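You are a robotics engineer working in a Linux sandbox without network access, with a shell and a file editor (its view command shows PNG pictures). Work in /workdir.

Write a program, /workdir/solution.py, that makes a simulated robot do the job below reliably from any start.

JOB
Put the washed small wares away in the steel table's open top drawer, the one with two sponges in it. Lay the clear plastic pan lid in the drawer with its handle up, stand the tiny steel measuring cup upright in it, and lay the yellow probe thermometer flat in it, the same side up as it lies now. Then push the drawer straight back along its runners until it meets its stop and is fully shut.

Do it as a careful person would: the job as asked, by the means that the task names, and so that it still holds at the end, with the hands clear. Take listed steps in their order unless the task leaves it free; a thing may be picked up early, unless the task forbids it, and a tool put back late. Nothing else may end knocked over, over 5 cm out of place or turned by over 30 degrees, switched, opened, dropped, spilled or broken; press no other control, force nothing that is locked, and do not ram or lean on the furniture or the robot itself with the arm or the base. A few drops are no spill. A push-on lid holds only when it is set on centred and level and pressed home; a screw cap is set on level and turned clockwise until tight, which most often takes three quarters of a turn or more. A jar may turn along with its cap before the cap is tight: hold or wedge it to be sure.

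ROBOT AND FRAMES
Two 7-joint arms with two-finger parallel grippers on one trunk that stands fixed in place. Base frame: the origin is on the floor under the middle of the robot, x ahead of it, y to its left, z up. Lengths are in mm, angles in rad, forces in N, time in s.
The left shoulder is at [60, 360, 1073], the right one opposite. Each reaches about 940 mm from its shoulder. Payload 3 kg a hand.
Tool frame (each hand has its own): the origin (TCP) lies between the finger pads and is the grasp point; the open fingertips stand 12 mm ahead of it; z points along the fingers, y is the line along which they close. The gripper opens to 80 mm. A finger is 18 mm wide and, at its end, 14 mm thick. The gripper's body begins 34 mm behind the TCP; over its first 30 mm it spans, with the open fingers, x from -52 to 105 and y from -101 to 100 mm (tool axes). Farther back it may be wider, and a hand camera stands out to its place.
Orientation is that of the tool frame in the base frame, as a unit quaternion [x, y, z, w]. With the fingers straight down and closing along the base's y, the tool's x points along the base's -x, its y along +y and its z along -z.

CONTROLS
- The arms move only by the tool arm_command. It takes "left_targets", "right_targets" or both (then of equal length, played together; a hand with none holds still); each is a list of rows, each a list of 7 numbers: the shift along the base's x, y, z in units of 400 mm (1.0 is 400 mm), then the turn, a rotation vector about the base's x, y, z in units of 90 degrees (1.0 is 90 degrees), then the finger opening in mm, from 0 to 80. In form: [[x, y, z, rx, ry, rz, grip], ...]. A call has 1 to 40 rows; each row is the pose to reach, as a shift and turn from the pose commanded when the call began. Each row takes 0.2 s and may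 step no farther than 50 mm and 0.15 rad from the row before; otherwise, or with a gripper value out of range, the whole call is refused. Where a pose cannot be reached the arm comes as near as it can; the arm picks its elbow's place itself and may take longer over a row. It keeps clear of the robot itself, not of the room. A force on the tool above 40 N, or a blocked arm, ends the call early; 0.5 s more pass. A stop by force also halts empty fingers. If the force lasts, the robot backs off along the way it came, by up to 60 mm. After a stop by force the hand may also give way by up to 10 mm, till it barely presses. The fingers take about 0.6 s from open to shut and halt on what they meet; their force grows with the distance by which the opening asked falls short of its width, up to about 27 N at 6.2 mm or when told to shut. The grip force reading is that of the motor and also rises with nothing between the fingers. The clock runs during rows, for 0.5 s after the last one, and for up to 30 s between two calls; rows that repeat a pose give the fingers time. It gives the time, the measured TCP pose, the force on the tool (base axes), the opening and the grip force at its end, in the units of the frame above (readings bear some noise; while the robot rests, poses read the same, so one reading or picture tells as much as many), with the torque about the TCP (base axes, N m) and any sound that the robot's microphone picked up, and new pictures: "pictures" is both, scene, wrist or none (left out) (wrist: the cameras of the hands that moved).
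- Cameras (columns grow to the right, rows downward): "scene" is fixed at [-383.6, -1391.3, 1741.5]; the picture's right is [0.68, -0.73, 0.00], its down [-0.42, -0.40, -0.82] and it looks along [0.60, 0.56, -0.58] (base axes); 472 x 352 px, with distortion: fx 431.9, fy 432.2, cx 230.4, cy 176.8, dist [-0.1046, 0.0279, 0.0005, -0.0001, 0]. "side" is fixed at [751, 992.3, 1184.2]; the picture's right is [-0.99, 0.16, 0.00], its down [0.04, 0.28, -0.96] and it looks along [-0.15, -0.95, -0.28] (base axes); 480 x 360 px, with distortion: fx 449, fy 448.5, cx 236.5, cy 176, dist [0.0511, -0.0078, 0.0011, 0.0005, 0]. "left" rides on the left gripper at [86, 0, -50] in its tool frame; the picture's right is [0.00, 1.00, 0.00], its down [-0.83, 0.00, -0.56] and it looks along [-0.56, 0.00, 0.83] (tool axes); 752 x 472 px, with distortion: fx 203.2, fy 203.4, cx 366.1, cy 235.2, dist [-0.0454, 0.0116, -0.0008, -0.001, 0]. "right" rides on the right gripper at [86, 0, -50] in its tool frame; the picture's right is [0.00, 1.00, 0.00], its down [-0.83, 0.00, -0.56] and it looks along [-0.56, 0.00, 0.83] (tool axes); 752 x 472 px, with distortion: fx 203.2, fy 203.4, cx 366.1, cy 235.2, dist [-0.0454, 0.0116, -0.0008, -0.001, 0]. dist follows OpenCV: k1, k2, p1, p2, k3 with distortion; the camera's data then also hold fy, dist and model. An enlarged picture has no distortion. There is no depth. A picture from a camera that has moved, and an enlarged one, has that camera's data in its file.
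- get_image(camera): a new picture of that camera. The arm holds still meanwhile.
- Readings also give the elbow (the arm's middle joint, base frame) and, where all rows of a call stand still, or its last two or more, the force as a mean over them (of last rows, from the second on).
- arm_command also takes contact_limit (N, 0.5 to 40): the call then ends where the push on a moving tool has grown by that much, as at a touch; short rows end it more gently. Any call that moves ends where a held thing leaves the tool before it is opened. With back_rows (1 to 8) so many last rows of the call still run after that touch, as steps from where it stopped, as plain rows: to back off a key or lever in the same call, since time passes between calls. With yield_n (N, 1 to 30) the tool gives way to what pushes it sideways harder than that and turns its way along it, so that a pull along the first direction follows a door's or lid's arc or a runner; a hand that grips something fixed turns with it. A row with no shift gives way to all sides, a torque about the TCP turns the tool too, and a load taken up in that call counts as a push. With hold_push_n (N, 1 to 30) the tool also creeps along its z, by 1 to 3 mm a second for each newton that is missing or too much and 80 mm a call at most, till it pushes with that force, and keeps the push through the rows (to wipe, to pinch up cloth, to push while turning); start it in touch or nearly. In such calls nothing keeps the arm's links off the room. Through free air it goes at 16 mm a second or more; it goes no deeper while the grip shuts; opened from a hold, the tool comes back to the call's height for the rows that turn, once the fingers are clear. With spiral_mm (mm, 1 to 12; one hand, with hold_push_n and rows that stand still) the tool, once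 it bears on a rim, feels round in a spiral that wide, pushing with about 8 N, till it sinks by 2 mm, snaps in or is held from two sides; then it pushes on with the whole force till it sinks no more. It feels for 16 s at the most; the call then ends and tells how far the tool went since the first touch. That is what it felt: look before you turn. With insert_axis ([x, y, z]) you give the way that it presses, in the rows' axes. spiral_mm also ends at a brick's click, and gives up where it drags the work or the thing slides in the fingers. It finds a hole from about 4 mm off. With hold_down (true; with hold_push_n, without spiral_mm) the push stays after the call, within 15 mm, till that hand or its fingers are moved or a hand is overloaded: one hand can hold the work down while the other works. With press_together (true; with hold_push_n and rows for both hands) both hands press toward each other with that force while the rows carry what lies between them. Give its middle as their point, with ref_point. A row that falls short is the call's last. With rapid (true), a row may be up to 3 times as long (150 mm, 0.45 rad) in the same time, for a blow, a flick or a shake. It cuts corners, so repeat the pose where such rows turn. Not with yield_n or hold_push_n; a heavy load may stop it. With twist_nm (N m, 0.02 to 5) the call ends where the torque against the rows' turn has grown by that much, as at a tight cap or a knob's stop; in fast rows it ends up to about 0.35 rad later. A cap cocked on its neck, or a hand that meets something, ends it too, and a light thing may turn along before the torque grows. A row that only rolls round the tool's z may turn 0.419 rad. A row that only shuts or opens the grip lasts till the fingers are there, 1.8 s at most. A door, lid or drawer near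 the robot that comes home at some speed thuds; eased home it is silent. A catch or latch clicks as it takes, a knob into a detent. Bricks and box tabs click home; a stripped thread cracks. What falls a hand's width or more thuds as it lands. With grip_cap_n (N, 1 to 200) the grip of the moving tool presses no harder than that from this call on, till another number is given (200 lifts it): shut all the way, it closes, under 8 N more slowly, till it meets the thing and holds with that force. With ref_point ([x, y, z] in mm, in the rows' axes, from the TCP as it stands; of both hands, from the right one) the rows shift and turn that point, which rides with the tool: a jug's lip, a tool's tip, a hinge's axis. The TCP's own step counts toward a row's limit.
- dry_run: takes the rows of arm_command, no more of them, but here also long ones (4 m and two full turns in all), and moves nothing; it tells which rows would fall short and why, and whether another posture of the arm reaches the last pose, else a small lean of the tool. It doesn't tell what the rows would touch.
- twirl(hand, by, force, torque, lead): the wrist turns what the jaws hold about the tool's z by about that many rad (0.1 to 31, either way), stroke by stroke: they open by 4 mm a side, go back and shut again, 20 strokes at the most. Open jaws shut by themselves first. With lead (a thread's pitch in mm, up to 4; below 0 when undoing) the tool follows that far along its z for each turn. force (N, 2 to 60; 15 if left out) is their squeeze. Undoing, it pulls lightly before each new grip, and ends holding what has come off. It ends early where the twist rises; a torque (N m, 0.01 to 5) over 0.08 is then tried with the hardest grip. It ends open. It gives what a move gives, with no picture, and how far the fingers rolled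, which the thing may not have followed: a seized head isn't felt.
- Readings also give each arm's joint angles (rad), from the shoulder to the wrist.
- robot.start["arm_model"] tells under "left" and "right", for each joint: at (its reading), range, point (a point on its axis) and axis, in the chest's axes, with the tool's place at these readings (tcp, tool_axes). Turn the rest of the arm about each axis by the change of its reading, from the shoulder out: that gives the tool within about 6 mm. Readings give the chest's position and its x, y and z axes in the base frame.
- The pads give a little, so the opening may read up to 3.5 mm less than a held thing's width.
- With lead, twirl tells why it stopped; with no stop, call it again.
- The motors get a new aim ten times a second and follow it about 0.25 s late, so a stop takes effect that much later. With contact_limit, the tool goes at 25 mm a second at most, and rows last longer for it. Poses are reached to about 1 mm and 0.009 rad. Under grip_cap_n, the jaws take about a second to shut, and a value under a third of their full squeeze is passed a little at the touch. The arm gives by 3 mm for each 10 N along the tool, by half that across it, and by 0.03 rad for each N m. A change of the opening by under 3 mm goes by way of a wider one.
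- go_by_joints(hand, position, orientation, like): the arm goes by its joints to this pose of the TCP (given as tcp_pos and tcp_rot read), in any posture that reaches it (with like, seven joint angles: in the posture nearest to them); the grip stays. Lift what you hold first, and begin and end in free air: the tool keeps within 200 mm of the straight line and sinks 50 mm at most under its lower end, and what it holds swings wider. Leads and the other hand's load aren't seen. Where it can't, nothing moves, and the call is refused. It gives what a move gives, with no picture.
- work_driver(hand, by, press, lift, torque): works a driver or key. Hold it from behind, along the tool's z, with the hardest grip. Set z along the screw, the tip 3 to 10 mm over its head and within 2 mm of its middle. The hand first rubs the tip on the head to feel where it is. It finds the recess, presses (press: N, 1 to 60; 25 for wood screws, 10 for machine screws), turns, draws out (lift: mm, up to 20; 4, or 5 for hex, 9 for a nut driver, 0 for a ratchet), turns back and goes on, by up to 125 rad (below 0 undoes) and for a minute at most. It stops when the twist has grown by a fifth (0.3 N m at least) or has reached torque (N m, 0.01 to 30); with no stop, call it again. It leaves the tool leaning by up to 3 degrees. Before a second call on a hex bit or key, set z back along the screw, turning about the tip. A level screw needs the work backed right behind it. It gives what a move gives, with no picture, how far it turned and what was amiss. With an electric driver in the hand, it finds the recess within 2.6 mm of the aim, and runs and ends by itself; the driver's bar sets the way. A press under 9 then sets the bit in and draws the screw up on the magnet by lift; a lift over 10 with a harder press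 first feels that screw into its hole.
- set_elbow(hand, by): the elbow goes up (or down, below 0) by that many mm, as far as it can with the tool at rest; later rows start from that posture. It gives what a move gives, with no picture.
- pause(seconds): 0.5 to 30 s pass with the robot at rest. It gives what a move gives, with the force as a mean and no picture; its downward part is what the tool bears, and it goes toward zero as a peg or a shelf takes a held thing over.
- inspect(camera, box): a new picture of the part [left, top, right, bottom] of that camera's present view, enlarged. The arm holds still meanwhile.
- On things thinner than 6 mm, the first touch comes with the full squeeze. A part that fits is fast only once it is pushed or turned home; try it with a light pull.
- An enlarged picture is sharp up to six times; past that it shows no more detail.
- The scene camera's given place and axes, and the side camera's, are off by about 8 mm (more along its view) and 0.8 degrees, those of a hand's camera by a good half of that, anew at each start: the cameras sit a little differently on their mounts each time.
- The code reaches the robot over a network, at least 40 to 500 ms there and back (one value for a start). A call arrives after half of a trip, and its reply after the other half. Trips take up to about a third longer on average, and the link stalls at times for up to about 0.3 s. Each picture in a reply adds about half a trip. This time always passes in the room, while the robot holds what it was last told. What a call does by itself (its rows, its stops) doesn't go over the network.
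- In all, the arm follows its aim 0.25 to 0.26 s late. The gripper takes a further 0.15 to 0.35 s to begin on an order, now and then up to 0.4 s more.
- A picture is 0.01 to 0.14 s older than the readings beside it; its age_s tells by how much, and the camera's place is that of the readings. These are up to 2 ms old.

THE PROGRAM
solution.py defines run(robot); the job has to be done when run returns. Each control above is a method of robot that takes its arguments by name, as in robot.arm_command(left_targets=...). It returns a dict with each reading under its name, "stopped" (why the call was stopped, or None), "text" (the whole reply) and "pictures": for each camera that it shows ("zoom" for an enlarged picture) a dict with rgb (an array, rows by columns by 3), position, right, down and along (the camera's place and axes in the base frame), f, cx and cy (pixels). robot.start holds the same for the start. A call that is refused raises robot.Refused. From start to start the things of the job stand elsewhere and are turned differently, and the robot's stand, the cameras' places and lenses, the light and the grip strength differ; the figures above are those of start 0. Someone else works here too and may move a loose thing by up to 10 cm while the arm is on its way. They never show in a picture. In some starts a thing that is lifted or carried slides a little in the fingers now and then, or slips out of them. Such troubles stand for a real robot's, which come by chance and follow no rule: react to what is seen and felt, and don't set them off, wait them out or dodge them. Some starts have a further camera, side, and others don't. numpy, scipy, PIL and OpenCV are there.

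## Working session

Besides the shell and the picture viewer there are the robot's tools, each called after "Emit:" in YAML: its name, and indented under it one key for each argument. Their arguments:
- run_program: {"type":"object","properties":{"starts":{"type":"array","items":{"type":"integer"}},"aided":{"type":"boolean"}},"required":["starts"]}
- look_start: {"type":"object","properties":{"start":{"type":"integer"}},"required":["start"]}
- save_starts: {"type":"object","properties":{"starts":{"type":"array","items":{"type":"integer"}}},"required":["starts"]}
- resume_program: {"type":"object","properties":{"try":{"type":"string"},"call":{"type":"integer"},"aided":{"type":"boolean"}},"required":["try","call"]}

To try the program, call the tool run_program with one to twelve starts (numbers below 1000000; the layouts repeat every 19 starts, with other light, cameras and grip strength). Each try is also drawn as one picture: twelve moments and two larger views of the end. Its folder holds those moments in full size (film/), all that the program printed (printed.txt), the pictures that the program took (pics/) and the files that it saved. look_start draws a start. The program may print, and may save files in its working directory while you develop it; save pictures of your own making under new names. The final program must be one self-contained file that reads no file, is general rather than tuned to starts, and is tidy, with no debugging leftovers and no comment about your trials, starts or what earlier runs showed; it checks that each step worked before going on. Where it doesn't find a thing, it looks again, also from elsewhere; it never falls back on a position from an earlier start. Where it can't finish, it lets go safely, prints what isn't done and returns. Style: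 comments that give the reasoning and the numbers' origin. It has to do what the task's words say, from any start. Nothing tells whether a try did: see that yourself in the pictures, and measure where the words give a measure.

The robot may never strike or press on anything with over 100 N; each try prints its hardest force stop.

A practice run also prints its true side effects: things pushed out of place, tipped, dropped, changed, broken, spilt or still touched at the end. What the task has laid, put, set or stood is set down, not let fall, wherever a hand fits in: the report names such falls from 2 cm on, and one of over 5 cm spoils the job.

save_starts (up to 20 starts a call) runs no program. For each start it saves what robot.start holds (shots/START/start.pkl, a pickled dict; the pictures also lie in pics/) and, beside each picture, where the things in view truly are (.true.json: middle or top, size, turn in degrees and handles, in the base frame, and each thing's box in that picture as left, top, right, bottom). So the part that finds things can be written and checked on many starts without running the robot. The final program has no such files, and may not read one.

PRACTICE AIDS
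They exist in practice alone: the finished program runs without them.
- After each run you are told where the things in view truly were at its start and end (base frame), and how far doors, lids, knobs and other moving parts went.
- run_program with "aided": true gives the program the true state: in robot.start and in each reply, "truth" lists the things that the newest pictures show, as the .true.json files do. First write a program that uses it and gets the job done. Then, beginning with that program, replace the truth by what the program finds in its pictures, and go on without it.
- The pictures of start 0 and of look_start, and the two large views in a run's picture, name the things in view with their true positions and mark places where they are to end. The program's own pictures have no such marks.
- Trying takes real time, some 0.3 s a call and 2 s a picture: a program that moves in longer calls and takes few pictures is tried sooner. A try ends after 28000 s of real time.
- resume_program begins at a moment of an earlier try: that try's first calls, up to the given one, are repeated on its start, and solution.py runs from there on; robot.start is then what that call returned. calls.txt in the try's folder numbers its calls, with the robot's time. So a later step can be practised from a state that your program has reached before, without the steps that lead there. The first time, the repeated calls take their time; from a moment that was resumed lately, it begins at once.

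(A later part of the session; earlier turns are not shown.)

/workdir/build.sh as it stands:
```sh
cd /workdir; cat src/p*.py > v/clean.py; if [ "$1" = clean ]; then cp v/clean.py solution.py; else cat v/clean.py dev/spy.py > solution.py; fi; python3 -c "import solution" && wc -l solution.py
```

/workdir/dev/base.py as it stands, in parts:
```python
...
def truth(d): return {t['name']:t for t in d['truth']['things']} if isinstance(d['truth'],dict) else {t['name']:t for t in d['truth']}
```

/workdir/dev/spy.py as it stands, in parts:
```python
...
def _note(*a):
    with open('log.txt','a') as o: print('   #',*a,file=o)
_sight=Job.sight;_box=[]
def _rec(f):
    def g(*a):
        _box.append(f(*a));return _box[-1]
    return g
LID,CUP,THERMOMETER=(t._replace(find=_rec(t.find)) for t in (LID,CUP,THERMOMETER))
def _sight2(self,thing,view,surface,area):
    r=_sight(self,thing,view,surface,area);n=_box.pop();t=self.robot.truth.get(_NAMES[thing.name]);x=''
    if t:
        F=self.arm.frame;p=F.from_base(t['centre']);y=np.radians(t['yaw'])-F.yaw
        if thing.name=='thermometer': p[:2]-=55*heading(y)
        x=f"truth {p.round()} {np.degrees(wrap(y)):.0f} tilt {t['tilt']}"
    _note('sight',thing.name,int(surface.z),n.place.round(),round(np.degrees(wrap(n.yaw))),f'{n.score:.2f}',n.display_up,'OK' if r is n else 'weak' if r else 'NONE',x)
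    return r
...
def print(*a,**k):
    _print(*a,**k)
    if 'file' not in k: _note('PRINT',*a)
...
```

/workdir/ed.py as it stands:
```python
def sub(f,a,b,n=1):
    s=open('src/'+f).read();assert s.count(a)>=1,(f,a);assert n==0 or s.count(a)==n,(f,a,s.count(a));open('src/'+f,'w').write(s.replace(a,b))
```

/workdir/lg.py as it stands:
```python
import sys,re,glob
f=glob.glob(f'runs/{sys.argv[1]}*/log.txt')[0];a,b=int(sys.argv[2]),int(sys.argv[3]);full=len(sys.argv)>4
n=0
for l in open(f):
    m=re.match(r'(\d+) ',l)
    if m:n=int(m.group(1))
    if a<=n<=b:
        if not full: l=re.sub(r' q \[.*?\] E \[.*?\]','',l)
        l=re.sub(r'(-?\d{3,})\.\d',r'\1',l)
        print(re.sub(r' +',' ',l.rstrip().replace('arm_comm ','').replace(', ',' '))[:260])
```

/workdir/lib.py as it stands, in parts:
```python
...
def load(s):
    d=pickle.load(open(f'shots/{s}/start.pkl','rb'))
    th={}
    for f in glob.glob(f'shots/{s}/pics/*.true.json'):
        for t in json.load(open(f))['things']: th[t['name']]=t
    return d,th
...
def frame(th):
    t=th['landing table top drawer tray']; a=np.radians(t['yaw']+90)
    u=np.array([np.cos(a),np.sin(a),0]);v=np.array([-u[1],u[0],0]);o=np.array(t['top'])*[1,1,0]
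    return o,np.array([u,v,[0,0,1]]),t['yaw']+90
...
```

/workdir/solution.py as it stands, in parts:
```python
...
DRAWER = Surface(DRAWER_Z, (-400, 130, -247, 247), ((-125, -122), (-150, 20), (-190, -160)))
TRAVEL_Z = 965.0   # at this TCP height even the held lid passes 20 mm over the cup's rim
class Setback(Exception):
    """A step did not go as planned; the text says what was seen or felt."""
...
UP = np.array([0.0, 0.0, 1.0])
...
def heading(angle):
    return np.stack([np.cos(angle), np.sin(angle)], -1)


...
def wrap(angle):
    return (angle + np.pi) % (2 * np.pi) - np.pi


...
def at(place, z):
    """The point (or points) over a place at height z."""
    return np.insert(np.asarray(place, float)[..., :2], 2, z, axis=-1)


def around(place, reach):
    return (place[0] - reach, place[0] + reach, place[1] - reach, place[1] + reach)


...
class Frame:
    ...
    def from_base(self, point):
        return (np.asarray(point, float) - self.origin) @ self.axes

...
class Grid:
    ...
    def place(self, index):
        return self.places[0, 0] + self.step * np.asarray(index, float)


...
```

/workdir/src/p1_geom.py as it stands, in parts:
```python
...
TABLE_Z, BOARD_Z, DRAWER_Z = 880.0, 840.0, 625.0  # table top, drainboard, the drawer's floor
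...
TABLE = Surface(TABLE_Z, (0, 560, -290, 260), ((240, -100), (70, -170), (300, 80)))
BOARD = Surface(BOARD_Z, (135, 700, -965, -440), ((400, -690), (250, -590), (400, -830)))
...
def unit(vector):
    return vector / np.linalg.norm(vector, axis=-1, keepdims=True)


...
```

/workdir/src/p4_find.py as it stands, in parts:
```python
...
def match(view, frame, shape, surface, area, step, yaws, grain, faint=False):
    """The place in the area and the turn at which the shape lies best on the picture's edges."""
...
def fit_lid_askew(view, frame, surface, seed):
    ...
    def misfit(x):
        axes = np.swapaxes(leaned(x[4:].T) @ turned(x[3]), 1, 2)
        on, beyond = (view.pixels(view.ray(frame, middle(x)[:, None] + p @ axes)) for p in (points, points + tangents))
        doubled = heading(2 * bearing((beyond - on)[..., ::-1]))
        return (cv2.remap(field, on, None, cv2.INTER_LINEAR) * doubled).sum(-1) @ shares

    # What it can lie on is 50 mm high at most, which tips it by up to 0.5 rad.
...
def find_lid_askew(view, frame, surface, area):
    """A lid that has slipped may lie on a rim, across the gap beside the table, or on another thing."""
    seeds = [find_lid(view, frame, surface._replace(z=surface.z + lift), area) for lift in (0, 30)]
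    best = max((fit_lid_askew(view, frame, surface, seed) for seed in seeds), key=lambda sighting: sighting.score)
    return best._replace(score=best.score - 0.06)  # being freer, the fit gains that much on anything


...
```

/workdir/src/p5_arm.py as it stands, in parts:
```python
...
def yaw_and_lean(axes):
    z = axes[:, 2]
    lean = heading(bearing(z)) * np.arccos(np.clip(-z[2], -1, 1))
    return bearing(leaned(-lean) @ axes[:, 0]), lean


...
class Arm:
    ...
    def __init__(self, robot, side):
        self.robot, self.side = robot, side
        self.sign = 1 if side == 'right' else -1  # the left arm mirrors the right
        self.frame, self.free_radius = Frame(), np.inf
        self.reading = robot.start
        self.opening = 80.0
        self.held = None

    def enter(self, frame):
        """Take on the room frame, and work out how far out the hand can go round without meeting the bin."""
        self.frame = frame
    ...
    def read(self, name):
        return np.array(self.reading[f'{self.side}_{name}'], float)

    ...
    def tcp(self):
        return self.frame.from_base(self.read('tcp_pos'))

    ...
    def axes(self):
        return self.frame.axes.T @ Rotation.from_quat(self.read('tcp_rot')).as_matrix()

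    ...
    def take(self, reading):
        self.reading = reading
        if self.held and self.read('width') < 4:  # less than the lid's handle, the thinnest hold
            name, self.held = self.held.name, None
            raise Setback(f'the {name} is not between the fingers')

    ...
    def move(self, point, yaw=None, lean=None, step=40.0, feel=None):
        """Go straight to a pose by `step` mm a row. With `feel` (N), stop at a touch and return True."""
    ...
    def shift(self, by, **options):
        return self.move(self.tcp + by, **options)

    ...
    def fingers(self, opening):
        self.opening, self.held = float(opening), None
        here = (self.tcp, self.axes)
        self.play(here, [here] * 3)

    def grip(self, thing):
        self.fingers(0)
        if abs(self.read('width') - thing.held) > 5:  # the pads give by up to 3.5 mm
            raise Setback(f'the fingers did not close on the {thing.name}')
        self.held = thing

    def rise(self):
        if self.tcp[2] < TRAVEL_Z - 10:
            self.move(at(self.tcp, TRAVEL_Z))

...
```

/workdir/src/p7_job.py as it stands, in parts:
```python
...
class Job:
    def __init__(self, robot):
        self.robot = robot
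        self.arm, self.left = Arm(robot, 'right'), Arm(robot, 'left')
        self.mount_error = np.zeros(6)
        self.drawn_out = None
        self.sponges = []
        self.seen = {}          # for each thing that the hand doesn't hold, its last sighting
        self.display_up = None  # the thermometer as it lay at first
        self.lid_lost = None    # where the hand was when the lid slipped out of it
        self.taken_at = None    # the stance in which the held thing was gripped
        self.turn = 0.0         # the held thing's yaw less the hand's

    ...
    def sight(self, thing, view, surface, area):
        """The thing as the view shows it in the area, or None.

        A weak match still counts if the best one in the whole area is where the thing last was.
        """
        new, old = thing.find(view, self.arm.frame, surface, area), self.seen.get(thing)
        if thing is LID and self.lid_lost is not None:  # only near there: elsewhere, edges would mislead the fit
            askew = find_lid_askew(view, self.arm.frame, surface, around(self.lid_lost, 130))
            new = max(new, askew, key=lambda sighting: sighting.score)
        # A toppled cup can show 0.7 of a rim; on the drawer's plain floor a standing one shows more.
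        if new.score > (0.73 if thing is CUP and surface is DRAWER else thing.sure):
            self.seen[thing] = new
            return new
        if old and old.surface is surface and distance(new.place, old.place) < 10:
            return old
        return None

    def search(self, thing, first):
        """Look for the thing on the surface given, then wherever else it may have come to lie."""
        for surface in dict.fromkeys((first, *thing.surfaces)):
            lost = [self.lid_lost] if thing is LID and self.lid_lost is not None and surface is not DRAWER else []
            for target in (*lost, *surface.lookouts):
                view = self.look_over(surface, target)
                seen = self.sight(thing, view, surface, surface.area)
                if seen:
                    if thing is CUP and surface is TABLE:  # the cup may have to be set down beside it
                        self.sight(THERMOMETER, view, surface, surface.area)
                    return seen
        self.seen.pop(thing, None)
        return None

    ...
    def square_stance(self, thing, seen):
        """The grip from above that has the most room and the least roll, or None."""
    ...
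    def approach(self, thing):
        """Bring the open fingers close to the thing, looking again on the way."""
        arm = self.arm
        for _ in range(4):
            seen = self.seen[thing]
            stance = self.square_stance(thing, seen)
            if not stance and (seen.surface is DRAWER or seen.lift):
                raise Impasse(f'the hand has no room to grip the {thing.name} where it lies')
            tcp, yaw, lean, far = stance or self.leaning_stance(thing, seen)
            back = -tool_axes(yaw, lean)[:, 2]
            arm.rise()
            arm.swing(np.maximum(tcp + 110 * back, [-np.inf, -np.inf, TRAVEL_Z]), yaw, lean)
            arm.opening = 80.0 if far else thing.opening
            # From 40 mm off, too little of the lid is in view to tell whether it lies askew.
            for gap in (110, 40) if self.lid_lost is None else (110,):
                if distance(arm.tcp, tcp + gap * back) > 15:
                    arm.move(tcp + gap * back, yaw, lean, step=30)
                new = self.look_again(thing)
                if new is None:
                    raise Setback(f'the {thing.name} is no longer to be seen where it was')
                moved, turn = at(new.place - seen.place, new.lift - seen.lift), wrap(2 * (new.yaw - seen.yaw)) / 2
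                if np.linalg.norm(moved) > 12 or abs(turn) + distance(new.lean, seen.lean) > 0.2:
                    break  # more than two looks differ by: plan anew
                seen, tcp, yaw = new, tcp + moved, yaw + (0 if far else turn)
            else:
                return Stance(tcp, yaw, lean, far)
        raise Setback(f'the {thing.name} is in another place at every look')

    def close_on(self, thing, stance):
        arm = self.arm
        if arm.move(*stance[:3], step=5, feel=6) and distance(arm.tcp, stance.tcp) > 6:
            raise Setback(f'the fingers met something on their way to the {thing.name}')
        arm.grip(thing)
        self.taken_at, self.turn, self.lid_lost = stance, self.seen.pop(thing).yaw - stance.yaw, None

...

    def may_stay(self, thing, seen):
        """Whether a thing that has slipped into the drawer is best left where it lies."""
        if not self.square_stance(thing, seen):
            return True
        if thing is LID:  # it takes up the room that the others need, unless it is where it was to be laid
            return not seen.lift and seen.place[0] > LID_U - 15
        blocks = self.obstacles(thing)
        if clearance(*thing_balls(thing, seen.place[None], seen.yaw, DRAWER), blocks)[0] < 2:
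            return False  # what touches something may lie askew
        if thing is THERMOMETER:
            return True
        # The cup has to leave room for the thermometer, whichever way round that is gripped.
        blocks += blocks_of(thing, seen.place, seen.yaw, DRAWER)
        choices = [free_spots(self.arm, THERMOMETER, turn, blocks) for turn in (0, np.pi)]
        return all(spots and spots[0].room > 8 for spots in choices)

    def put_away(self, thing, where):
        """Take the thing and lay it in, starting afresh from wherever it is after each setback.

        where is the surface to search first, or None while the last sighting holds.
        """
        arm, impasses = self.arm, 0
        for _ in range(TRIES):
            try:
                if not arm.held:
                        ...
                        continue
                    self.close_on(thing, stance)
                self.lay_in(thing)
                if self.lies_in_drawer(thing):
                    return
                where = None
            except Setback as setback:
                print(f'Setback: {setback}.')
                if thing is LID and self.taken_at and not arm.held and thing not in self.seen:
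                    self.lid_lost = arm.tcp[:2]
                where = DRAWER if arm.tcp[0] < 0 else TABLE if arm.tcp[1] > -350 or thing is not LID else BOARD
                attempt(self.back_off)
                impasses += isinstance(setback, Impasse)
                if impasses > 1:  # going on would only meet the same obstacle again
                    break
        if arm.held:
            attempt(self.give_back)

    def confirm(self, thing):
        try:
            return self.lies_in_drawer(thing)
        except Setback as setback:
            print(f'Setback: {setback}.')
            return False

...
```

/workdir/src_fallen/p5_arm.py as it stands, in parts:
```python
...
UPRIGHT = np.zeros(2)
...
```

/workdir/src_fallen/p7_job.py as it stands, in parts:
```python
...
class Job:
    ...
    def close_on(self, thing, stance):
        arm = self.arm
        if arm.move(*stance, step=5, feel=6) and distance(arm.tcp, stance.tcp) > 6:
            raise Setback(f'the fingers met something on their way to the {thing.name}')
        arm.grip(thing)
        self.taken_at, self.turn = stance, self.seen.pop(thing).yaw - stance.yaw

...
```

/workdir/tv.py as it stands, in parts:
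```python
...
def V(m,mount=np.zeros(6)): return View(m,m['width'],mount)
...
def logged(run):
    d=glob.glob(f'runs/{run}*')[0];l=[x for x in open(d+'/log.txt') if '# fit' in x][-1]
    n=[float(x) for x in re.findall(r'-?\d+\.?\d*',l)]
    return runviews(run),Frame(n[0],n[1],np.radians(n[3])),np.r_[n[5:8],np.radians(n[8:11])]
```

```bash
cd /workdir && python3 - <<'E'
from ed import sub
sub('p7_job.py','''        self.lid_lost = None    # where the hand was when the lid slipped out of it
''','')
sub('p7_job.py','''        if thing is LID and self.lid_lost is not None:  # only near there: elsewhere, edges would mislead the fit
            askew = find_lid_askew(view, self.arm.frame, surface, around(self.lid_lost, 130))''','''        if thing is LID and LID in self.arm.lost:  # only near there: elsewhere, other edges would mislead the fit
            askew = find_lid_askew(view, self.arm.frame, surface, around(self.arm.lost[LID], 130))''')
sub('p7_job.py','''            lost = [self.lid_lost] if thing is LID and self.lid_lost is not None and surface is not DRAWER else []
''','''            lost = [self.arm.lost[thing]] if thing in self.arm.lost and surface is first is not DRAWER else []
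''')
sub('p7_job.py','for gap in (110, 40) if self.lid_lost is None else (110,):','for gap in (110,) if thing is LID and LID in arm.lost else (110, 40):')
sub('p7_job.py','self.taken_at, self.turn, self.lid_lost = stance, self.seen.pop(thing).yaw - stance.yaw, None','self.taken_at, self.turn = stance, self.seen.pop(thing).yaw - stance.yaw')
sub('p7_job.py','''                if thing is LID and self.taken_at and not arm.held and thing not in self.seen:
                    self.lid_lost = arm.tcp[:2]
''','')
sub('p5_arm.py','''        self.held = None

    def enter''','''        self.held = None
        self.lost = {}  # for each thing that has slipped out, where the hand was then

    def enter''')
sub('p5_arm.py','''            name, self.held = self.held.name, None
            raise Setback(f'the {name} is not between the fingers')''','''            thing, self.held = self.held, None
            self.lost[thing] = self.tcp[:2]
            raise Setback(f'the {thing.name} has slipped out of the fingers')''')
sub('p5_arm.py','''        self.held = thing
''','''        self.held = thing
        self.lost.pop(thing, None)
''')
s=open('dev/spy.py').read()
s=s.replace('''    r=_sight(self,thing,view,surface,area);n=_box.pop();''','''    r=_sight(self,thing,view,surface,area);n=_box.pop();y0=''
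    if _box:
        k=n;n=_box.pop();y0=f" | askew {k.place.round()} {np.degrees(wrap(k.yaw)):.0f} lift {k.lift:.0f} lean {np.degrees(k.lean).round()} {k.score:.2f} level {n.score:.2f}"
        n=max(n,k,key=lambda s:s.score)
    ''').replace("else 'NONE',x)","else 'NONE',x+y0)").replace("def _sight2","find_lid_askew=_rec(find_lid_askew)\ndef _sight2")
s=s.replace("    t=self.robot.truth","    t=self.robot.truth")
open('dev/spy.py','w').write(s)
E
tail -32 dev/spy.py | head -22
cat > dev/drop2.py <<'E'

# ---- practice only: let go of the lid at awkward places, one after the other ----
TRIES=16
_lay=Job.lay_in;_modes=['rim','bridge','cup','therm','last']
def _lay2(self,thing):
    arm=self.arm
    if thing is not LID or not _modes: return _lay(self,thing)
    mode=_modes.pop(0)
    rng=np.random.default_rng(int(abs(self.robot.start['pictures']['right']['rgb'].sum()))+len(_modes))
    T=lambda n:arm.frame.from_base(self.robot.truth[n]['centre'])[:2]
    if mode=='last': mode=['sponge','laid','entry'][rng.integers(3)]
    if arm.tcp[2]<935: arm.shift(45*UP,step=12)
    arm.rise();z=TRAVEL_Z;yaw=yaw_and_lean(arm.axes)[0]
    if mode=='rim': p=np.array([rng.uniform(220,300),rng.uniform(-515,-455)])
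    if mode=='bridge': p=np.array([rng.uniform(200,260),rng.uniform(-362,-330)])
    if mode=='cup': p=T('tiny measuring cup')+rng.uniform(30,70)*heading(rng.uniform(2,4));p=np.maximum(p,(70,-230))
    if mode=='therm': p=T('probe thermometer')+rng.uniform(-40,40,2);p=np.maximum(p,(70,-230));yaw=np.pi
    if mode in('sponge','laid','entry'):
        yaw=np.pi;p=np.array([-125,-122.])
        if mode=='sponge': b=min(self.sponges,key=lambda b:b.place[1]);p=np.array([np.clip(b.place[0],-170,-125),np.clip(b.place[1]-rng.uniform(50,100),-122,122)])
    arm.move(at(p,z),yaw,UPRIGHT,step=25)
    if mode=='laid': arm.move(at(p,780));arm.move((-66,p[1],670))
    if mode=='sponge': arm.move(at(p,780))
    arm.fingers(30);arm.lost[LID]=arm.tcp[:2];arm.opening=0.
    _note('PRINT DROP',mode,p.round())
    raise Setback('dropped for practice')
Job.lay_in=_lay2
_pa=Job.put_away
class _End(Exception): pass
def _pa2(self,thing,where):
    if thing is not LID: raise _End
    _pa(self,thing,where);print('confirm',self.confirm(LID))
Job.put_away=_pa2
_run2=run
def run(robot):
    try: _run2(robot)
    except _End: pass
E
sh build.sh && cat dev/drop2.py >> solution.py
```

```text
_NAMES={'pan lid':'clear pan lid','measuring cup':'tiny measuring cup','thermometer':'probe thermometer'}
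def _note(*a):
    with open('log.txt','a') as o: print('   #',*a,file=o)
_sight=Job.sight;_box=[]
def _rec(f):
    def g(*a):
        _box.append(f(*a));return _box[-1]
    return g
LID,CUP,THERMOMETER=(t._replace(find=_rec(t.find)) for t in (LID,CUP,THERMOMETER))
find_lid_askew=_rec(find_lid_askew)
def _sight2(self,thing,view,surface,area):
    r=_sight(self,thing,view,surface,area);n=_box.pop();y0=''
    if _box:
        k=n;n=_box.pop();y0=f" | askew {k.place.round()} {np.degrees(wrap(k.yaw)):.0f} lift {k.lift:.0f} lean {np.degrees(k.lean).round()} {k.score:.2f} level {n.score:.2f}"
        n=max(n,k,key=lambda s:s.score)
    t=self.robot.truth.get(_NAMES[thing.name]);x=''
    if t:
        F=self.arm.frame;p=F.from_base(t['centre']);y=np.radians(t['yaw'])-F.yaw
        if thing.name=='thermometer': p[:2]-=55*heading(y)
        x=f"truth {p.round()} {np.degrees(wrap(y)):.0f} tilt {t['tilt']}"
    _note('sight',thing.name,int(surface.z),n.place.round(),round(np.degrees(wrap(n.yaw))),f'{n.score:.2f}',n.display_up,'OK' if r is n else 'weak' if r else 'NONE',x+y0)
    return r
1356 solution.py
```

Emit:
run_program:
  starts: [129,122,130]
  aided: true

```text
start 129: the program ran to its end; ended at 180 s after 72 calls; force stops 0; side effects: clear lid on the floor; clear lid was dropped, not set down; clear pan lid was let fall 73 cm into its place; picture: runs/023_start129/film.png
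truly, at the start (base frame, mm): clear pan lid middle [830.0, -700.0, 852.0], turned 144.0 degrees; landing table top drawer tray top [550.0, 107.0, 625.0], turned -90.0 degrees; tiny measuring cup middle [834.0, -56.0, 900.0], turned 86.0 degrees; probe thermometer middle [668.0, -108.0, 889.0], turned 70.0 degrees; landing table top drawer middle [449.0, 107.0, 685.0], slid to 330.0 (shut 0.0, open 440.0); pot brush middle [780.0, 527.0, 902.0], turned -87.0 degrees; rubber spatula middle [880.0, 522.0, 887.0], turned -93.0 degrees
truly, at the end (base frame, mm): clear pan lid middle [769.0, -262.0, 12.0], turned 91.0 degrees; landing table top drawer tray top [550.0, 107.0, 625.0], turned -90.0 degrees; tiny measuring cup middle [834.0, -56.0, 900.0], turned 86.0 degrees; probe thermometer middle [668.0, -108.0, 889.0], turned 70.0 degrees; landing table top drawer middle [449.0, 107.0, 685.0], slid to 330.0 (shut 0.0, open 440.0); sponge middle [410.0, 180.0, 641.0]; sponge middle [410.0, 280.0, 641.0]
truly, parts that move: landing table top drawer slides from 0 (shut) to 440 (open) mm: 330 at the start, 330 to 330 on the way, 330 at the end; sanitizer pail bail turns from 0 (shut) to 220 (open) degrees: -0 at the start, -0 to -0 on the way, -0 at the end
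Setback: dropped for practice.
Setback: dropped for practice.
Setback: the pan lid has slipped out of the fingers.
confirm False

start 122: the program ran to its end; ended at 131 s after 52 calls; force stops 0; side effects: clear lid on the floor; clear lid was dropped, not set down; clear pan lid was let fall 86 cm into its place; picture: runs/023_start122/film.png
truly, at the start (base frame, mm): clear pan lid middle [632.0, -677.0, 852.0], turned -29.0 degrees; landing table top drawer tray top [818.0, 111.0, 625.0], turned -135.0 degrees; tiny measuring cup middle [903.0, -230.0, 900.0], turned 16.0 degrees; probe thermometer middle [900.0, -11.0, 889.0], turned 79.0 degrees; landing table top drawer middle [747.0, 183.0, 685.0], slid to 330.0 (shut 0.0, open 440.0)
truly, at the end (base frame, mm): clear pan lid middle [816.0, -422.0, 12.0], turned -79.0 degrees; landing table top drawer tray top [818.0, 111.0, 625.0], turned -135.0 degrees; tiny measuring cup middle [903.0, -230.0, 900.0], turned 16.0 degrees; probe thermometer middle [900.0, -11.0, 889.0], turned 79.0 degrees; landing table top drawer middle [747.0, 183.0, 685.0], slid to 330.0 (shut 0.0, open 440.0); sponge middle [771.0, 262.0, 641.0]; sponge middle [841.0, 332.0, 641.0]
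truly, parts that move: landing table top drawer slides from 0 (shut) to 440 (open) mm: 330 at the start, 330 to 330 on the way, 330 at the end; sanitizer pail bail turns from 0 (shut) to 220 (open) degrees: -0 at the start, -0 to -0 on the way, -0 at the end; suds pail bail turns from 0 (shut) to 220 (open) degrees: -0 at the start, -0 to -0 on the way, -0 at the end
Setback: dropped for practice.
Setback: dropped for practice.
confirm False

start 130: the program ran to its end; ended at 264 s after 116 calls; force stops 0; side effects: none; picture: runs/023_start130/film.png
truly, at the start (base frame, mm): clear pan lid middle [471.0, -983.0, 852.0], turned 69.0 degrees; landing table top drawer tray top [748.0, -101.0, 625.0], turned -135.0 degrees; tiny measuring cup middle [833.0, -327.0, 900.0], turned 0.0 degrees; probe thermometer middle [988.0, -425.0, 889.0], turned -84.0 degrees; landing table top drawer middle [676.0, -29.0, 685.0], slid to 330.0 (shut 0.0, open 440.0)
truly, at the end (base frame, mm): clear pan lid middle [708.0, -235.0, 636.0], turned -45.0 degrees; landing table top drawer tray top [748.0, -101.0, 625.0], turned -135.0 degrees; tiny measuring cup middle [833.0, -327.0, 900.0], turned -1.0 degrees; probe thermometer middle [988.0, -425.0, 889.0], turned -84.0 degrees; landing table top drawer middle [676.0, -29.0, 685.0], slid to 330.0 (shut 0.0, open 440.0); sponge middle [700.0, 50.0, 641.0]; sponge middle [771.0, 120.0, 641.0]
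truly, parts that move: landing table top drawer slides from 0 (shut) to 440 (open) mm: 330 at the start, 330 to 330 on the way, 330 at the end; sanitizer pail bail turns from 0 (shut) to 220 (open) degrees: -0 at the start, -0 to -0 on the way, -0 at the end; suds pail bail turns from 0 (shut) to 220 (open) degrees: -0 at the start, -0 to -0 on the way, -0 at the end; landing table middle drawer slides from 0 (shut) to 440 (open) mm: -0 at the start, -0 to -0 on the way, -0 at the end
Setback: dropped for practice.
Setback: the hand has no room to grip the pan lid where it lies.
Setback: dropped for practice.
Setback: the pan lid has slipped out of the fingers.
Setback: dropped for practice.
Setback: dropped for practice.
Setback: the pan lid has slipped out of the fingers.
Setback: the pan lid has slipped out of the fingers.
confirm True
```

```bash
cd /workdir && cat > ev.py <<'E'
import sys,glob,re
for d in sorted(glob.glob(f'runs/{sys.argv[1]}*')):
    print('==',d[5:]);n=0;skip=0
    for l in open(d+'/log.txt'):
        m=re.match(r'(\d+) ',l)
        if m:
            n=int(m.group(1))
            if 'stopped' in l and not re.search('set_down|push_to|bring_nearer',l.split('[')[0]) or 'left the tool' in l: print(n,re.sub(r' +',' ',re.sub(r' q \[.*?\] E \[.*?\]','',l)).strip()[10:150])
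        elif 'PRINT' in l: print(n,l.strip()[8:]);skip=0
        elif 'sight' in l and ('askew' in l or len(sys.argv)>2):
            skip=skip+1 if 'NONE' in l else 0
            if skip<3: print(n,re.sub(r'\.( |\])',r'\1',re.sub(' +',' ',l.strip()[8:]).replace('None ','').replace('pan lid ','')))
E
python3 ev.py 023
```

```text
== 023_start122
22 DROP rim [ 275. -458.]
22 Setback: dropped for practice.
25 840 [ 287 -489] 180 0.86 OK truth [ 291 -491 883] -0 tilt 23 | askew [ 287 -489] 180 lift 39 lean [ 3 22] 0.86 level 0.66
27 840 [ 292 -485] -180 0.88 OK truth [ 291 -491 883] -0 tilt 23 | askew [ 292 -485] -180 lift 32 lean [ 2 23] 0.88 level 0.65
35 DROP bridge [ 222. -336.]
35 Setback: dropped for practice.
39 880 [ 9 -218] 92 0.39 NONE truth [ 343 -380 12] -34 tilt 180 | askew [ 123 -252] 175 lift 65 lean [-3 9] 0.32 level 0.39
42 880 [ 19 -73] -177 0.26 NONE truth [ 343 -380 12] -34 tilt 180 | askew [ 239 -207] 89 lift 8 lean [ -3 -29] 0.25 level 0.26
50 625 [ 388 -183] 140 0.93 OK truth [ 343 -380 12] -34 tilt 180 | askew [ 388 -183] 140 lift 23 lean [-29 1] 0.93 level 0.35
50 625 [ 440 -186] 142 0.93 OK truth [ 343 -380 12] -34 tilt 180 | askew [ 440 -186] 142 lift -5 lean [-29 1] 0.93 level 0.20
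50 confirm False
== 023_start129
34 DROP rim [ 228. -507.]
34 Setback: dropped for practice.
37 840 [ 256 -561] 154 0.92 OK truth [ 260 -562 852] 153 tilt 0 | askew [ 252 -560] 154 lift 14 lean [ 2 -0] 0.86 level 0.92
39 840 [ 259 -562] 154 0.93 OK truth [ 260 -562 852] 153 tilt 0 | askew [ 260 -562] 154 lift -1 lean [ 1 -1] 0.88 level 0.93
46 DROP bridge [ 253. -341.]
46 Setback: dropped for practice.
49 880 [ 260 -346] 155 0.85 OK truth [ 267 -344 904] 155 tilt 6 | askew [ 260 -346] 155 lift 23 lean [ 2 -7] 0.85 level 0.33
51 880 [ 268 -346] 155 0.87 OK truth [ 267 -344 904] 155 tilt 6 | askew [ 268 -346] 155 lift 17 lean [ 2 -8] 0.87 level 0.77
57 rm_comm r _lay2<_pa2 [798.4, -103.9, 964.9] F [-0.7, 0.9, 0.2] w 0.3 26.3 heard: thud stopped in row 8 (right hand): the held thing left the
57 Setback: the pan lid has slipped out of the fingers.
60 880 [250 265] 92 0.36 NONE truth [ 191 -367 12] 91 tilt 180 | askew [ 182 -213] 174 lift 35 lean [ 21 -23] 0.32 level 0.36
62 880 [250 266] 92 0.38 NONE truth [ 191 -367 12] 91 tilt 180 | askew [ 173 -258] 169 lift 51 lean [-13 3] 0.29 level 0.38
70 625 [271 -38] -49 0.86 OK truth [ 191 -367 12] 91 tilt 180 | askew [271 -38] -49 lift 65 lean [-29 0] 0.86 level 0.32
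70 625 [271 -38] -48 0.86 OK truth [ 191 -367 12] 91 tilt 180 | askew [271 -38] -48 lift 65 lean [-29 1] 0.86 level 0.26
70 confirm False
== 023_start130
21 DROP rim [ 277. -485.]
21 Setback: dropped for practice.
24 840 [ 264 -502] 104 0.86 OK truth [ 270 -503 885] 105 tilt 19 | askew [ 264 -502] 104 lift 45 lean [ 1 16] 0.86 level 0.62
26 840 [ 270 -500] 105 0.70 OK truth [ 270 -503 885] 105 tilt 19 | askew [ 270 -500] 105 lift 32 lean [-3 15] 0.70 level 0.47
28 840 [ 227 -335] 61 0.86 OK truth [ 270 -503 885] 105 tilt 19 | askew [ 227 -335] 61 lift -5 lean [ 3 -29] 0.86 level 0.48
28 Setback: the hand has no room to grip the pan lid where it lies.
32 840 [ 264 -501] 104 0.86 OK truth [ 270 -503 885] 105 tilt 19 | askew [ 264 -501] 104 lift 45 lean [ 1 16] 0.86 level 0.62
34 840 [ 272 -498] 105 0.68 OK truth [ 270 -503 885] 105 tilt 19 | askew [ 272 -498] 105 lift 29 lean [ 0 22] 0.68 level 0.34
36 840 [ 271 -501] 103 0.76 OK truth [ 270 -503 885] 105 tilt 19 | askew [ 271 -501] 103 lift 39 lean [ 2 17] 0.76 level 0.33
43 DROP bridge [ 206. -336.]
43 Setback: dropped for practice.
46 880 [ 204 -326] 104 0.82 OK truth [ 204 -325 902] 103 tilt 6 | askew [ 204 -326] 104 lift 10 lean [-3 -4] 0.82 level 0.33
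48 880 [ 204 -321] 104 0.69 OK truth [ 204 -325 902] 103 tilt 6 | askew [ 205 -326] 104 lift 3 lean [-3 2] 0.67 level 0.69
51 rm_comm r close_on<_pa2 [687.9, -501.9, 908.1] F [0.5, 0.0, 0.8] w 50.0 0.3 stopped in row 2 (right hand): TOUCH
55 Setback: the pan lid has slipped out of the fingers.
59 880 [ 129 -145] 112 0.82 OK truth [ 125 -143 918] 112 tilt 19 | askew [ 129 -145] 112 lift 27 lean [18 9] 0.82 level 0.62
61 880 [ 131 -139] 113 0.71 OK truth [ 125 -143 918] 112 tilt 19 | askew [ 131 -139] 113 lift 19 lean [14 15] 0.71 level 0.51
64 rm_comm r close_on<_pa2 [754.3, -319.5, 922.9] F [0.1, -0.3, -0.7] w 49.7 0.0 stopped in row 1 (right hand): TOUCH
68 DROP therm [351. -76.]
68 Setback: dropped for practice.
72 880 [ 274 -153] 0 0.82 OK truth [ 277 -150 916] -0 tilt 12 | askew [ 274 -153] 0 lift 32 lean [-11 4] 0.82 level 0.71
74 880 [ 278 -150] 0 0.85 OK truth [ 277 -150 916] -0 tilt 12 | askew [ 278 -150] 0 lift 30 lean [-10 4] 0.85 level 0.68
80 DROP entry [-125. -122.]
80 Setback: dropped for practice.
83 625 [-114 -128] 1 0.77 OK truth [-118 -128 636] 1 tilt 0 | askew [-114 -128] 0 lift -3 lean [ 7 -2] 0.73 level 0.77
86 625 [-114 -127] 1 0.88 OK truth [-118 -128 636] 1 tilt 0 | askew [-117 -126] -178 lift -0 lean [1 2] 0.85 level 0.88
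90 Setback: the pan lid has slipped out of the fingers.
94 625 [-119 -127] 2 0.74 OK truth [-122 -127 636] 3 tilt 0 | askew [-119 -127] 2 lift -1 lean [ 3 -2] 0.69 level 0.74
97 625 [-118 -126] 2 0.88 OK truth [-122 -127 636] 3 tilt 0 | askew [-122 -125] -177 lift 4 lean [2 1] 0.85 level 0.88
102 Setback: the pan lid has slipped out of the fingers.
106 625 [ -61 -124] 0 0.74 OK truth [ -61 -124 636] -0 tilt 0 | askew [ -58 -124] -0 lift 1 lean [ 3 -2] 0.70 level 0.74
115 625 [ 36 -124] 1 0.84 OK truth [ 35 -124 636] -0 tilt 0 | askew [ 31 -123] 1 lift 12 lean [2 2] 0.77 level 0.84
115 confirm True
```

```bash
cd /workdir && python3 - <<'E'
from ed import sub
sub('p4_find.py','''        return (cv2.remap(field, on, None, cv2.INTER_LINEAR) * doubled).sum(-1) @ shares
''','''        facing = np.clip(axes[:, 2] @ unit(sight) / 0.6, 0, 1)  # seen edge-on, it would fit any straight line
        return facing * ((cv2.remap(field, on, None, cv2.INTER_LINEAR) * doubled).sum(-1) @ shares)
''')
E
cat > t31.py <<'E'
from tv import *
import re
for run in sys.argv[1:]:
    ms,F,e=logged(run);log=open(glob.glob(f'runs/{run}*')[0]+'/log.txt').read().split('\n')
    n=0;lost=None;jobs=[]
    for l in log:
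        m=re.match(r'(\d+) \S+ \S+ r \S+ \[(.*?)\]',l)
        if m: n=int(m.group(1));tcp=np.array(m.group(2).split(','),float)
        elif 'Setback' in l and ('dropped' in l or 'slipped' in l): lost=F.from_base(tcp)[:2]
        elif 'askew' in l: jobs.append((n,lost,int(re.search(r'lid (\d+)',l).group(1)),l))
    used=set()
    for n,lost,z,l in jobs:
        m=[m for m in ms if m['call']>n and m['cam']=='right' and m['n'] not in used][0];used.add(m['n'])
        S={880:TABLE,840:BOARD,625:DRAWER}[z];s=find_lid_askew(V(m,e),F,S,around(lost,130))
        print(run,m['n'],z,re.search(r'truth (.*?) \|',l).group(1),'->',s.place.round(),round(s.lift),np.degrees(s.lean).round(),round(s.score,2),'was',re.search(r'(\S+) level',l).group(1))
E
python3 t31.py 023_start122 023_start129 023_start130 | sed -E 's/\.( |\])/\1/g; s/ +/ /g' | cut -c10-
```

```text
122 11 840 [ 291 -491 883] -0 tilt 23 -> [ 287 -489] 39 [ 3 22] 0.86 was 0.86
122 12 840 [ 291 -491 883] -0 tilt 23 -> [ 293 -485] 32 [ 2 22] 0.88 was 0.88
122 13 880 [ 343 -380 12] -34 tilt 180 -> [ 100 -225] 16 [-0 2] 0.31 was 0.32
122 14 880 [ 343 -380 12] -34 tilt 180 -> [ 268 -215] -4 [-25 -19] 0.23 was 0.25
122 15 880 [ 343 -380 12] -34 tilt 180 -> [ 81 -211] 47 [-12 5] 0.33 was 0.33
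122 16 880 [ 343 -380 12] -34 tilt 180 -> [ 343 -202] 23 [28 27] 0.03 was 0.03
122 17 625 [ 343 -380 12] -34 tilt 180 -> [ 155 -334] -1 [22 -4] 0.31 was 0.31
122 18 625 [ 343 -380 12] -34 tilt 180 -> [ 66 -460] -5 [9 5] 0.39 was 0.93
122 19 625 [ 343 -380 12] -34 tilt 180 -> [ 65 -461] -5 [9 5] 0.38 was 0.93
129 14 840 [ 260 -562 852] 153 tilt 0 -> [ 252 -560] 13 [ 2 -0] 0.86 was 0.86
129 15 840 [ 260 -562 852] 153 tilt 0 -> [ 260 -562] -1 [ 1 -1] 0.88 was 0.88
129 16 880 [ 267 -344 904] 155 tilt 6 -> [ 260 -346] 23 [ 2 -6] 0.85 was 0.85
129 17 880 [ 267 -344 904] 155 tilt 6 -> [ 268 -346] 17 [ 2 -8] 0.87 was 0.87
129 18 880 [ 191 -367 12] 91 tilt 180 -> [ 183 -216] 37 [ 24 -28] 0.32 was 0.32
129 19 880 [ 191 -367 12] 91 tilt 180 -> [ 173 -258] 51 [-13 3] 0.29 was 0.29
129 20 880 [ 191 -367 12] 91 tilt 180 -> [ 73 -195] 48 [19 2] 0.37 was 0.37
129 21 880 [ 191 -367 12] 91 tilt 180 -> [ 324 -344] 14 [ 4 -0] 0.22 was 0.30
129 22 625 [ 191 -367 12] 91 tilt 180 -> [ 59 -295] 65 [20 14] 0.35 was 0.50
129 23 625 [ 191 -367 12] 91 tilt 180 -> [ 361 -104] -5 [ -2 -14] 0.4 was 0.86
129 24 625 [ 191 -367 12] 91 tilt 180 -> [ 361 -103] -5 [ -2 -13] 0.4 was 0.86
130 11 840 [ 270 -503 885] 105 tilt 19 -> [ 264 -502] 45 [ 1 16] 0.86 was 0.86
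130 12 840 [ 270 -503 885] 105 tilt 19 -> [ 270 -500] 32 [-3 15] 0.7 was 0.70
130 13 840 [ 270 -503 885] 105 tilt 19 -> [ 271 -500] 31 [-1 22] 0.71 was 0.86
130 14 840 [ 270 -503 885] 105 tilt 19 -> [ 264 -501] 45 [ 0 16] 0.86 was 0.86
130 15 840 [ 270 -503 885] 105 tilt 19 -> [ 272 -498] 29 [ 0 23] 0.68 was 0.68
130 16 840 [ 270 -503 885] 105 tilt 19 -> [ 271 -501] 40 [ 2 17] 0.76 was 0.76
130 17 880 [ 204 -325 902] 103 tilt 6 -> [ 204 -326] 10 [-3 -4] 0.82 was 0.82
130 18 880 [ 204 -325 902] 103 tilt 6 -> [ 205 -326] 3 [-3 2] 0.67 was 0.67
130 19 880 [ 125 -143 918] 112 tilt 19 -> [ 129 -145] 27 [18 9] 0.82 was 0.82
130 20 880 [ 125 -143 918] 112 tilt 19 -> [ 131 -139] 19 [14 15] 0.71 was 0.71
130 21 880 [ 277 -150 916] -0 tilt 12 -> [ 274 -153] 33 [-11 3] 0.82 was 0.82
130 22 880 [ 277 -150 916] -0 tilt 12 -> [ 278 -150] 30 [-10 4] 0.85 was 0.85
130 23 625 [-118 -128 636] 1 tilt 0 -> [-114 -128] -3 [ 7 -2] 0.73 was 0.73
130 24 625 [-118 -128 636] 1 tilt 0 -> [-117 -126] -1 [1 2] 0.85 was 0.85
130 25 625 [-122 -127 636] 3 tilt 0 -> [-119 -127] 0 [ 3 -3] 0.69 was 0.69
130 26 625 [-122 -127 636] 3 tilt 0 -> [-122 -125] 1 [1 1] 0.85 was 0.85
130 27 625 [ -61 -124 636] -0 tilt 0 -> [ -58 -124] 2 [ 3 -2] 0.7 was 0.70
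130 28 625 [ 35 -124 636] -0 tilt 0 -> [ 30 -123] 13 [2 3] 0.77 was 0.77
```

```bash
cd /workdir && python3 lg.py 022_start130 44 62 | cut -c1-170; echo; python3 lg.py 013_start55 60 90 | cut -c1-170
```

```text
44 91.0 r lay_in [838 -322 958] F [-0.7 -0.2 -1.4] w 57.1 39.7
45 94.5 go_by_jo r go_by_joints<swing<lay_in [580 -106 964] F [0.7 -0.2 -0.9] w 57.1 39.9
46 96.1 r lay_in [580 -107 782] F [0.4 0.3 0.0] w 57.1 39.9
47 97.6 r lay_in [581 -105 687] F [0.1 -0.3 0.4] w 57.1 39.5
48 99.8 r set_down<lay_in [581 -106 676] F [0.5 -0.4 0.2] w 0.5 0.0 stopped in row 7 (right hand): TOUCH
 # PRINT Setback: the measuring cup is not between the fingers.
49 101 r fingers<back_off [581 -106 676] F [0.1 -0.1 0.0] w 50.4 0.1
50 103 r rise<back_off [581 -108 963] F [0.0 -0.3 -0.3] w 50.4 0.2
51 105 r fingers<back_off [581 -108 964] F [0.1 0.9 -0.1] w 80.4 0.0
52 106 go_by_jo r go_by_joints<swing<look_over<search [596 -120 965] F [1.1 -0.3 0.3] w 80.4 0.0
 # sight measuring cup 625 [-148. -109.] 0 0.94 None OK truth [-149. -111. 644.] -45 tilt 0
54 116 go_by_jo r go_by_joints<swing<look_over<search [700 -362 1060] F [0.6 0.5 0.4] w 80.4 0.0
 # sight thermometer 880 [325. -24.] -38 0.75 True OK truth [325. -27. 889.] -39 tilt 0
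56 118 go_by_jo r go_by_joints<swing<approach [901 -368 988] F [-0.5 1.0 1.0] w 80.4 0.1
 # sight thermometer 880 [323. -28.] -37 0.89 True OK truth [325. -27. 889.] -39 tilt 0
58 120 r approach [946 -368 942] F [-0.1 -0.4 1.2] w 80.4 0.1
 # sight thermometer 880 [323. -27.] -37 0.88 True OK truth [325. -27. 889.] -39 tilt 0
60 123 r fingers<bring_nearer [946 -369 940] F [0.8 -0.3 -0.1] w 0.0 29.7
61 124 r bring_nearer [979 -368 928] F [-0.5 1.1 0.9] w 0.0 29.4
62 127 r bring_nearer [977 -370 912] F [-0.3 0.2 1.0] w 0.0 29.7 stopped in row 10 (right hand): TOUCH

60 114 go_by_jo r swing<lay_in [618 -55.4 964] F [-0.3 -0.9 -0.8] w 58.5 19.4
61 116 r lay_in [618 -55.8 780] F [0.4 -0.4 0.5] w 58.5 19.6
62 117 r lay_in [619 -56.2 688] F [-0.4 0.1 0.3] w 58.6 0.5
63 118 r set_down<lay_in [618 -56.3 684] F [-0.2 0.0 0.0] w 0.1 15.5 stopped in row 4 (right hand): the held thing left the tool; the commanded pose is now the measured o
 # PRINT Setback: the measuring cup is not between the fingers.
64 120 r fingers<back_off<attempt [618 -56.4 683] F [0.8 0.1 0.4] w 49.9 0.0
65 122 r rise<back_off<attempt [618 -56.5 964] F [0.0 -0.2 0.0] w 49.9 0.1
66 124 r fingers<back_off<attempt [618 -56.3 964] F [-0.2 0.9 0.0] w 80.1 0.0
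67 125 go_by_jo r swing<look_over<search [594 -119 964] F [-0.4 -0.8 -0.9] w 80.1 0.0
 # sight measuring cup 625 [-156. -64.] 0 0.91 None OK truth [-155. -65. 644.] -130 tilt 0
69 129 go_by_jo r swing<approach [613 -56.3 965] F [0.1 -0.7 0.5] w 80.1 0.1
70 131 r approach [614 -56.4 770] F [0.2 -0.1 0.6] w 80.1 0.2
 # sight measuring cup 625 [-156. -63.] 0 0.94 None OK truth [-155. -65. 644.] -130 tilt 0
72 132 r approach [614 -56.6 699] F [0.7 -0.5 0.5] w 80.1 0.0
 # sight measuring cup 625 [-156. -63.] 0 0.92 None OK truth [-155. -65. 644.] -130 tilt 0
74 135 r close_on [614 -54.5 659] F [0.0 0.4 1.1] w 80.1 0.1
75 136 r fingers<grip<close_on [614 -54.6 659] F [0.0 0.3 -0.9] w 58.1 19.6
76 140 r lay_in [613 -55.1 684] F [-0.2 -0.4 0.2] w 58.1 19.8
77 142 r rise<lay_in [613 -55.1 966] F [0.0 0.4 -0.1] w 57.4 18.8
78 144 r lay_in [671 -56.8 963] F [-0.8 0.2 -0.2] w 0.0 14.0 heard: thud stopped in row 11 (right hand): the held thing left the tool; the commanded pose is now the measu
 # PRINT Setback: the measuring cup is not between the fingers.
79 146 r fingers<back_off<attempt [671 -57.2 964] F [-0.4 -0.1 -0.2] w 49.6 0.0
80 148 r fingers<back_off<attempt [671 -57.2 964] F [0.5 -0.4 0.9] w 79.7 0.1
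81 150 go_by_jo r swing<look_over<search [594 -119 964] F [-0.5 0.3 0.2] w 79.7 0.0
 # sight measuring cup 625 [-153. -18.] 0 0.92 None OK truth [-151. -19. 644.] -162 tilt 0
83 154 go_by_jo r swing<approach [648 -25.9 965] F [-0.2 0.1 0.6] w 79.7 0.0
84 156 r approach [648 -25.7 770] F [-0.2 0.3 0.5] w 79.7 0.1
 # sight measuring cup 625 [-154. -17.] 0 0.91 None OK truth [-151. -19. 644.] -162 tilt 0
86 157 r approach [648 -24.7 700] F [-0.2 -0.2 0.3] w 79.7 0.1
 # sight measuring cup 625 [-153. -16.] 0 0.89 None OK truth [-151. -19. 644.] -162 tilt 0
88 160 r close_on [649 -25.2 659] F [-1.0 0.2 -0.5] w 79.7 0.0
89 161 r fingers<grip<close_on [649 -24.8 659] F [0.5 -0.4 1.0] w 57.0 19.8
90 164 r lay_in [650 -25.2 683] F [0.2 0.6 -0.9] w 57.0 19.8
```

```bash
cd /workdir && python3 - <<'E'
import json,glob,numpy as np
exec(open('src/p1_geom.py').read())
import re
from tv import logged
F=logged('022_start130')[1]
calls=[l.split() for l in open('runs/021_start130/calls.txt')]
pics=sorted(glob.glob('runs/021_start130/pics/*_right.json'))[1:]
k=0;out=[]
for c in calls:
    if c[3]=='get_image':
        out.append(f"\n{c[0]} cam {F.from_base(json.load(open(pics[k]))['position']).round()}");k+=1
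    else: out.append(c[3][0]+c[1])
print(' '.join(out))
E
grep -l "let fall" -r runs --include=*.txt --include=*.json | head; grep -n "not between" -B1 -A12 runs/017_start117/log.txt | sed -E 's/ q \[.*\] E \[[^]]*\]//' | cut -c1-150 | tail -18
```

```text
g2.2 g5.2 
3 cam [-303. -126. 1091.] g8.3 
5 cam [-235. -214. 1090.] g11.6 
7 cam [-132. -147. 1090.] g14.8 
9 cam [-202.  -81. 1126.] g19.6 
11 cam [ 250. -684. 1158.] g24.3 
13 cam [ 431. -909. 1024.] a26.8 
15 cam [ 432. -906.  954.] a30.5 a32.5 a34.0 a35.2 a36.3 g41.1 g43.5 a45.1 a47.6 a49.0 a50.7 g51.6 
28 cam [-211. -122. 1016.] g54.1 a56.2 
31 cam [-210. -124.  808.] a58.5 
33 cam [-212. -124.  740.] a62.1 a64.1 a65.6 a67.1 a68.0 a71.9 a73.6 a74.9 a76.1 a79.0 a83.6 a85.0 a87.1 a88.7 
48 cam [-205. -121. 1017.] g96.4 
50 cam [ 133. -204. 1158.] g100.9 
52 cam [ 186. -189. 1076.] a102.5 
54 cam [ 187. -185. 1004.] a105.1 a106.8 a110.0 g112.5 a114.2 a115.2 a116.9 g122.7 
63 cam [ 133. -205. 1158.] g127.3 
65 cam [ 146. -141. 1075.] a128.9 
67 cam [ 147. -136. 1006.] a131.7 a133.6 a136.6 g140.0 a141.7 a143.2 a147.2 a148.9 a150.6 a152.7 a153.9 
79 cam [-169.    4. 1015.] g161.0 
81 cam [ 134. -205. 1158.] g163.8 
83 cam [ 281.  -67. 1086.] a165.7 
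85 cam [ 317.  -37. 1038.] a168.3 a169.7 a172.4 a173.3 a179.8 a180.6 a182.0 
93 cam [ 192. -161. 1095.] g184.4 
95 cam [ 285.  -65. 1091.] a186.4 
97 cam [ 317.  -35. 1038.] a188.8 a190.1 a192.8 a193.7 a199.5 a200.6 a202.3 
105 cam [ 205. -148. 1100.] g205.7 
107 cam [ 291. -184. 1057.] a207.5 
109 cam [ 295. -177.  988.] a210.5 a212.2 a214.5 a215.5 g218.7 a220.5 a222.2 g224.7 
118 cam [-210. -122. 1016.] g227.0 
120 cam [-236.   20. 1015.] g229.5 
122 cam [-276. -160. 1016.] g236.7 
124 cam [ 133. -205. 1159.] g241.4 
126 cam [  75. -176. 1056.] a243.2 
128 cam [  81. -171.  987.] a246.2 a247.9 a250.3 a251.1 g253.9 a255.7 a257.4 a260.9 a262.5 a263.8 a266.1 a267.7 
141 cam [-198. -146. 1016.] 
142 cam [-198. -146. 1016.] 
143 cam [-198. -146. 1016.] 
144 cam [-198. -146. 1016.] g272.2 g274.4 a276.1 a284.7 a287.4 a288.5 a290.1 a296.0 a301.5 a303.1 a305.0 a307.0 a308.9
33-   # sight pan lid 625 [ -58. -120.] -1 0.71 None OK 
34-35 70.5 arm_comm r close_on [564.3, -161.5, 649.5] F [-0.5, 0.4, 0.3] w 50.3 0.2
35-36 72.5 arm_comm r fingers<grip<close_on [564.5, -161.6, 649.7] F [0.4, -1.2, 0.4] w 9.2 28.7
--
72-72 147.8 arm_comm r lay_in [586.6, -26.8, 957.6] F [1.2, -0.1, -1.5] w 0.0 22.4 stopped in row 2 (right hand): the held thing left the tool; the co
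73:   # PRINT Setback: the measuring cup is not between the fingers.
74-73 149.5 arm_comm r fingers<back_off [586.6, -26.7, 959.7] F [0.0, -0.7, -0.3] w 50.0 0.1
75-74 151.5 arm_comm r fingers<back_off [586.6, -26.8, 959.7] F [0.3, 0.7, -0.8] w 79.8 0.0
76-75 154.5 go_by_jo r go_by_joints<swing<look_over<search [522.6, -119.8, 964.9] F [0.1, 0.0, -0.4] w 79.8 0.1
77-   # sight measuring cup 625 [ 77. -73.] 0 0.42 None NONE 
78-77 157.0 go_by_jo r go_by_joints<swing<look_over<search [605.7, -1.4, 965.2] F [-0.3, -0.4, 0.3] w 79.8 0.1
79-   # sight measuring cup 625 [-191.    9.] 0 0.56 None NONE 
80-79 159.7 go_by_jo r go_by_joints<swing<look_over<search [449.3, -101.4, 964.5] F [0.4, -0.9, 0.1] w 79.8 0.1
81-   # sight measuring cup 625 [-194.   -4.] 0 0.43 None NONE 
82-81 167.2 go_by_jo r go_by_joints<swing<look_over<search [626.1, -361.9, 1059.8] F [-0.3, 0.2, 0.7] w 79.8 0.1
83-   # sight measuring cup 880 [334. 208.] 0 0.46 None NONE 
84-83 169.9 go_by_jo r go_by_joints<swing<look_over<search [457.6, -312.0, 1060.1] F [0.6, 0.3, 0.3] w 79.8 0.0
85-   # sight measuring cup 880 [ 248. -133.] 0 0.29 None NONE 
```

```bash
cd /workdir && python3 - <<'E'
from ed import sub
s=open('src/p7_job.py').read()
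a=s.index('    def may_stay');b=s.index('    def put_away')
s=s[:a]+'''    def may_stay(self, thing, seen):
        """A thing that has slipped into the drawer stays if it was all but set down, or can't be gripped."""
        fall = self.arm.lost[thing][2] - DRAWER_Z - thing.grip_height if thing in self.arm.lost else np.inf
        return (fall < 18 and not seen.lift) or not self.square_stance(thing, seen)

'''+s[b:]
open('src/p7_job.py','w').write(s)
sub('p5_arm.py','self.lost[thing] = self.tcp[:2]','self.lost[thing] = self.tcp')
sub('p7_job.py','lost = [self.arm.lost[thing]] if','lost = [self.arm.lost[thing][:2]] if')
E
sed -i 's/arm.lost\[LID\]=arm.tcp\[:2\]/arm.lost[LID]=arm.tcp/' dev/drop2.py; sed -i 's/    arm.opening=0.$/    arm.opening=0.;arm.lost[thing]=arm.tcp/' dev/drop.py; sh build.sh
```

```text
1346 solution.py
```

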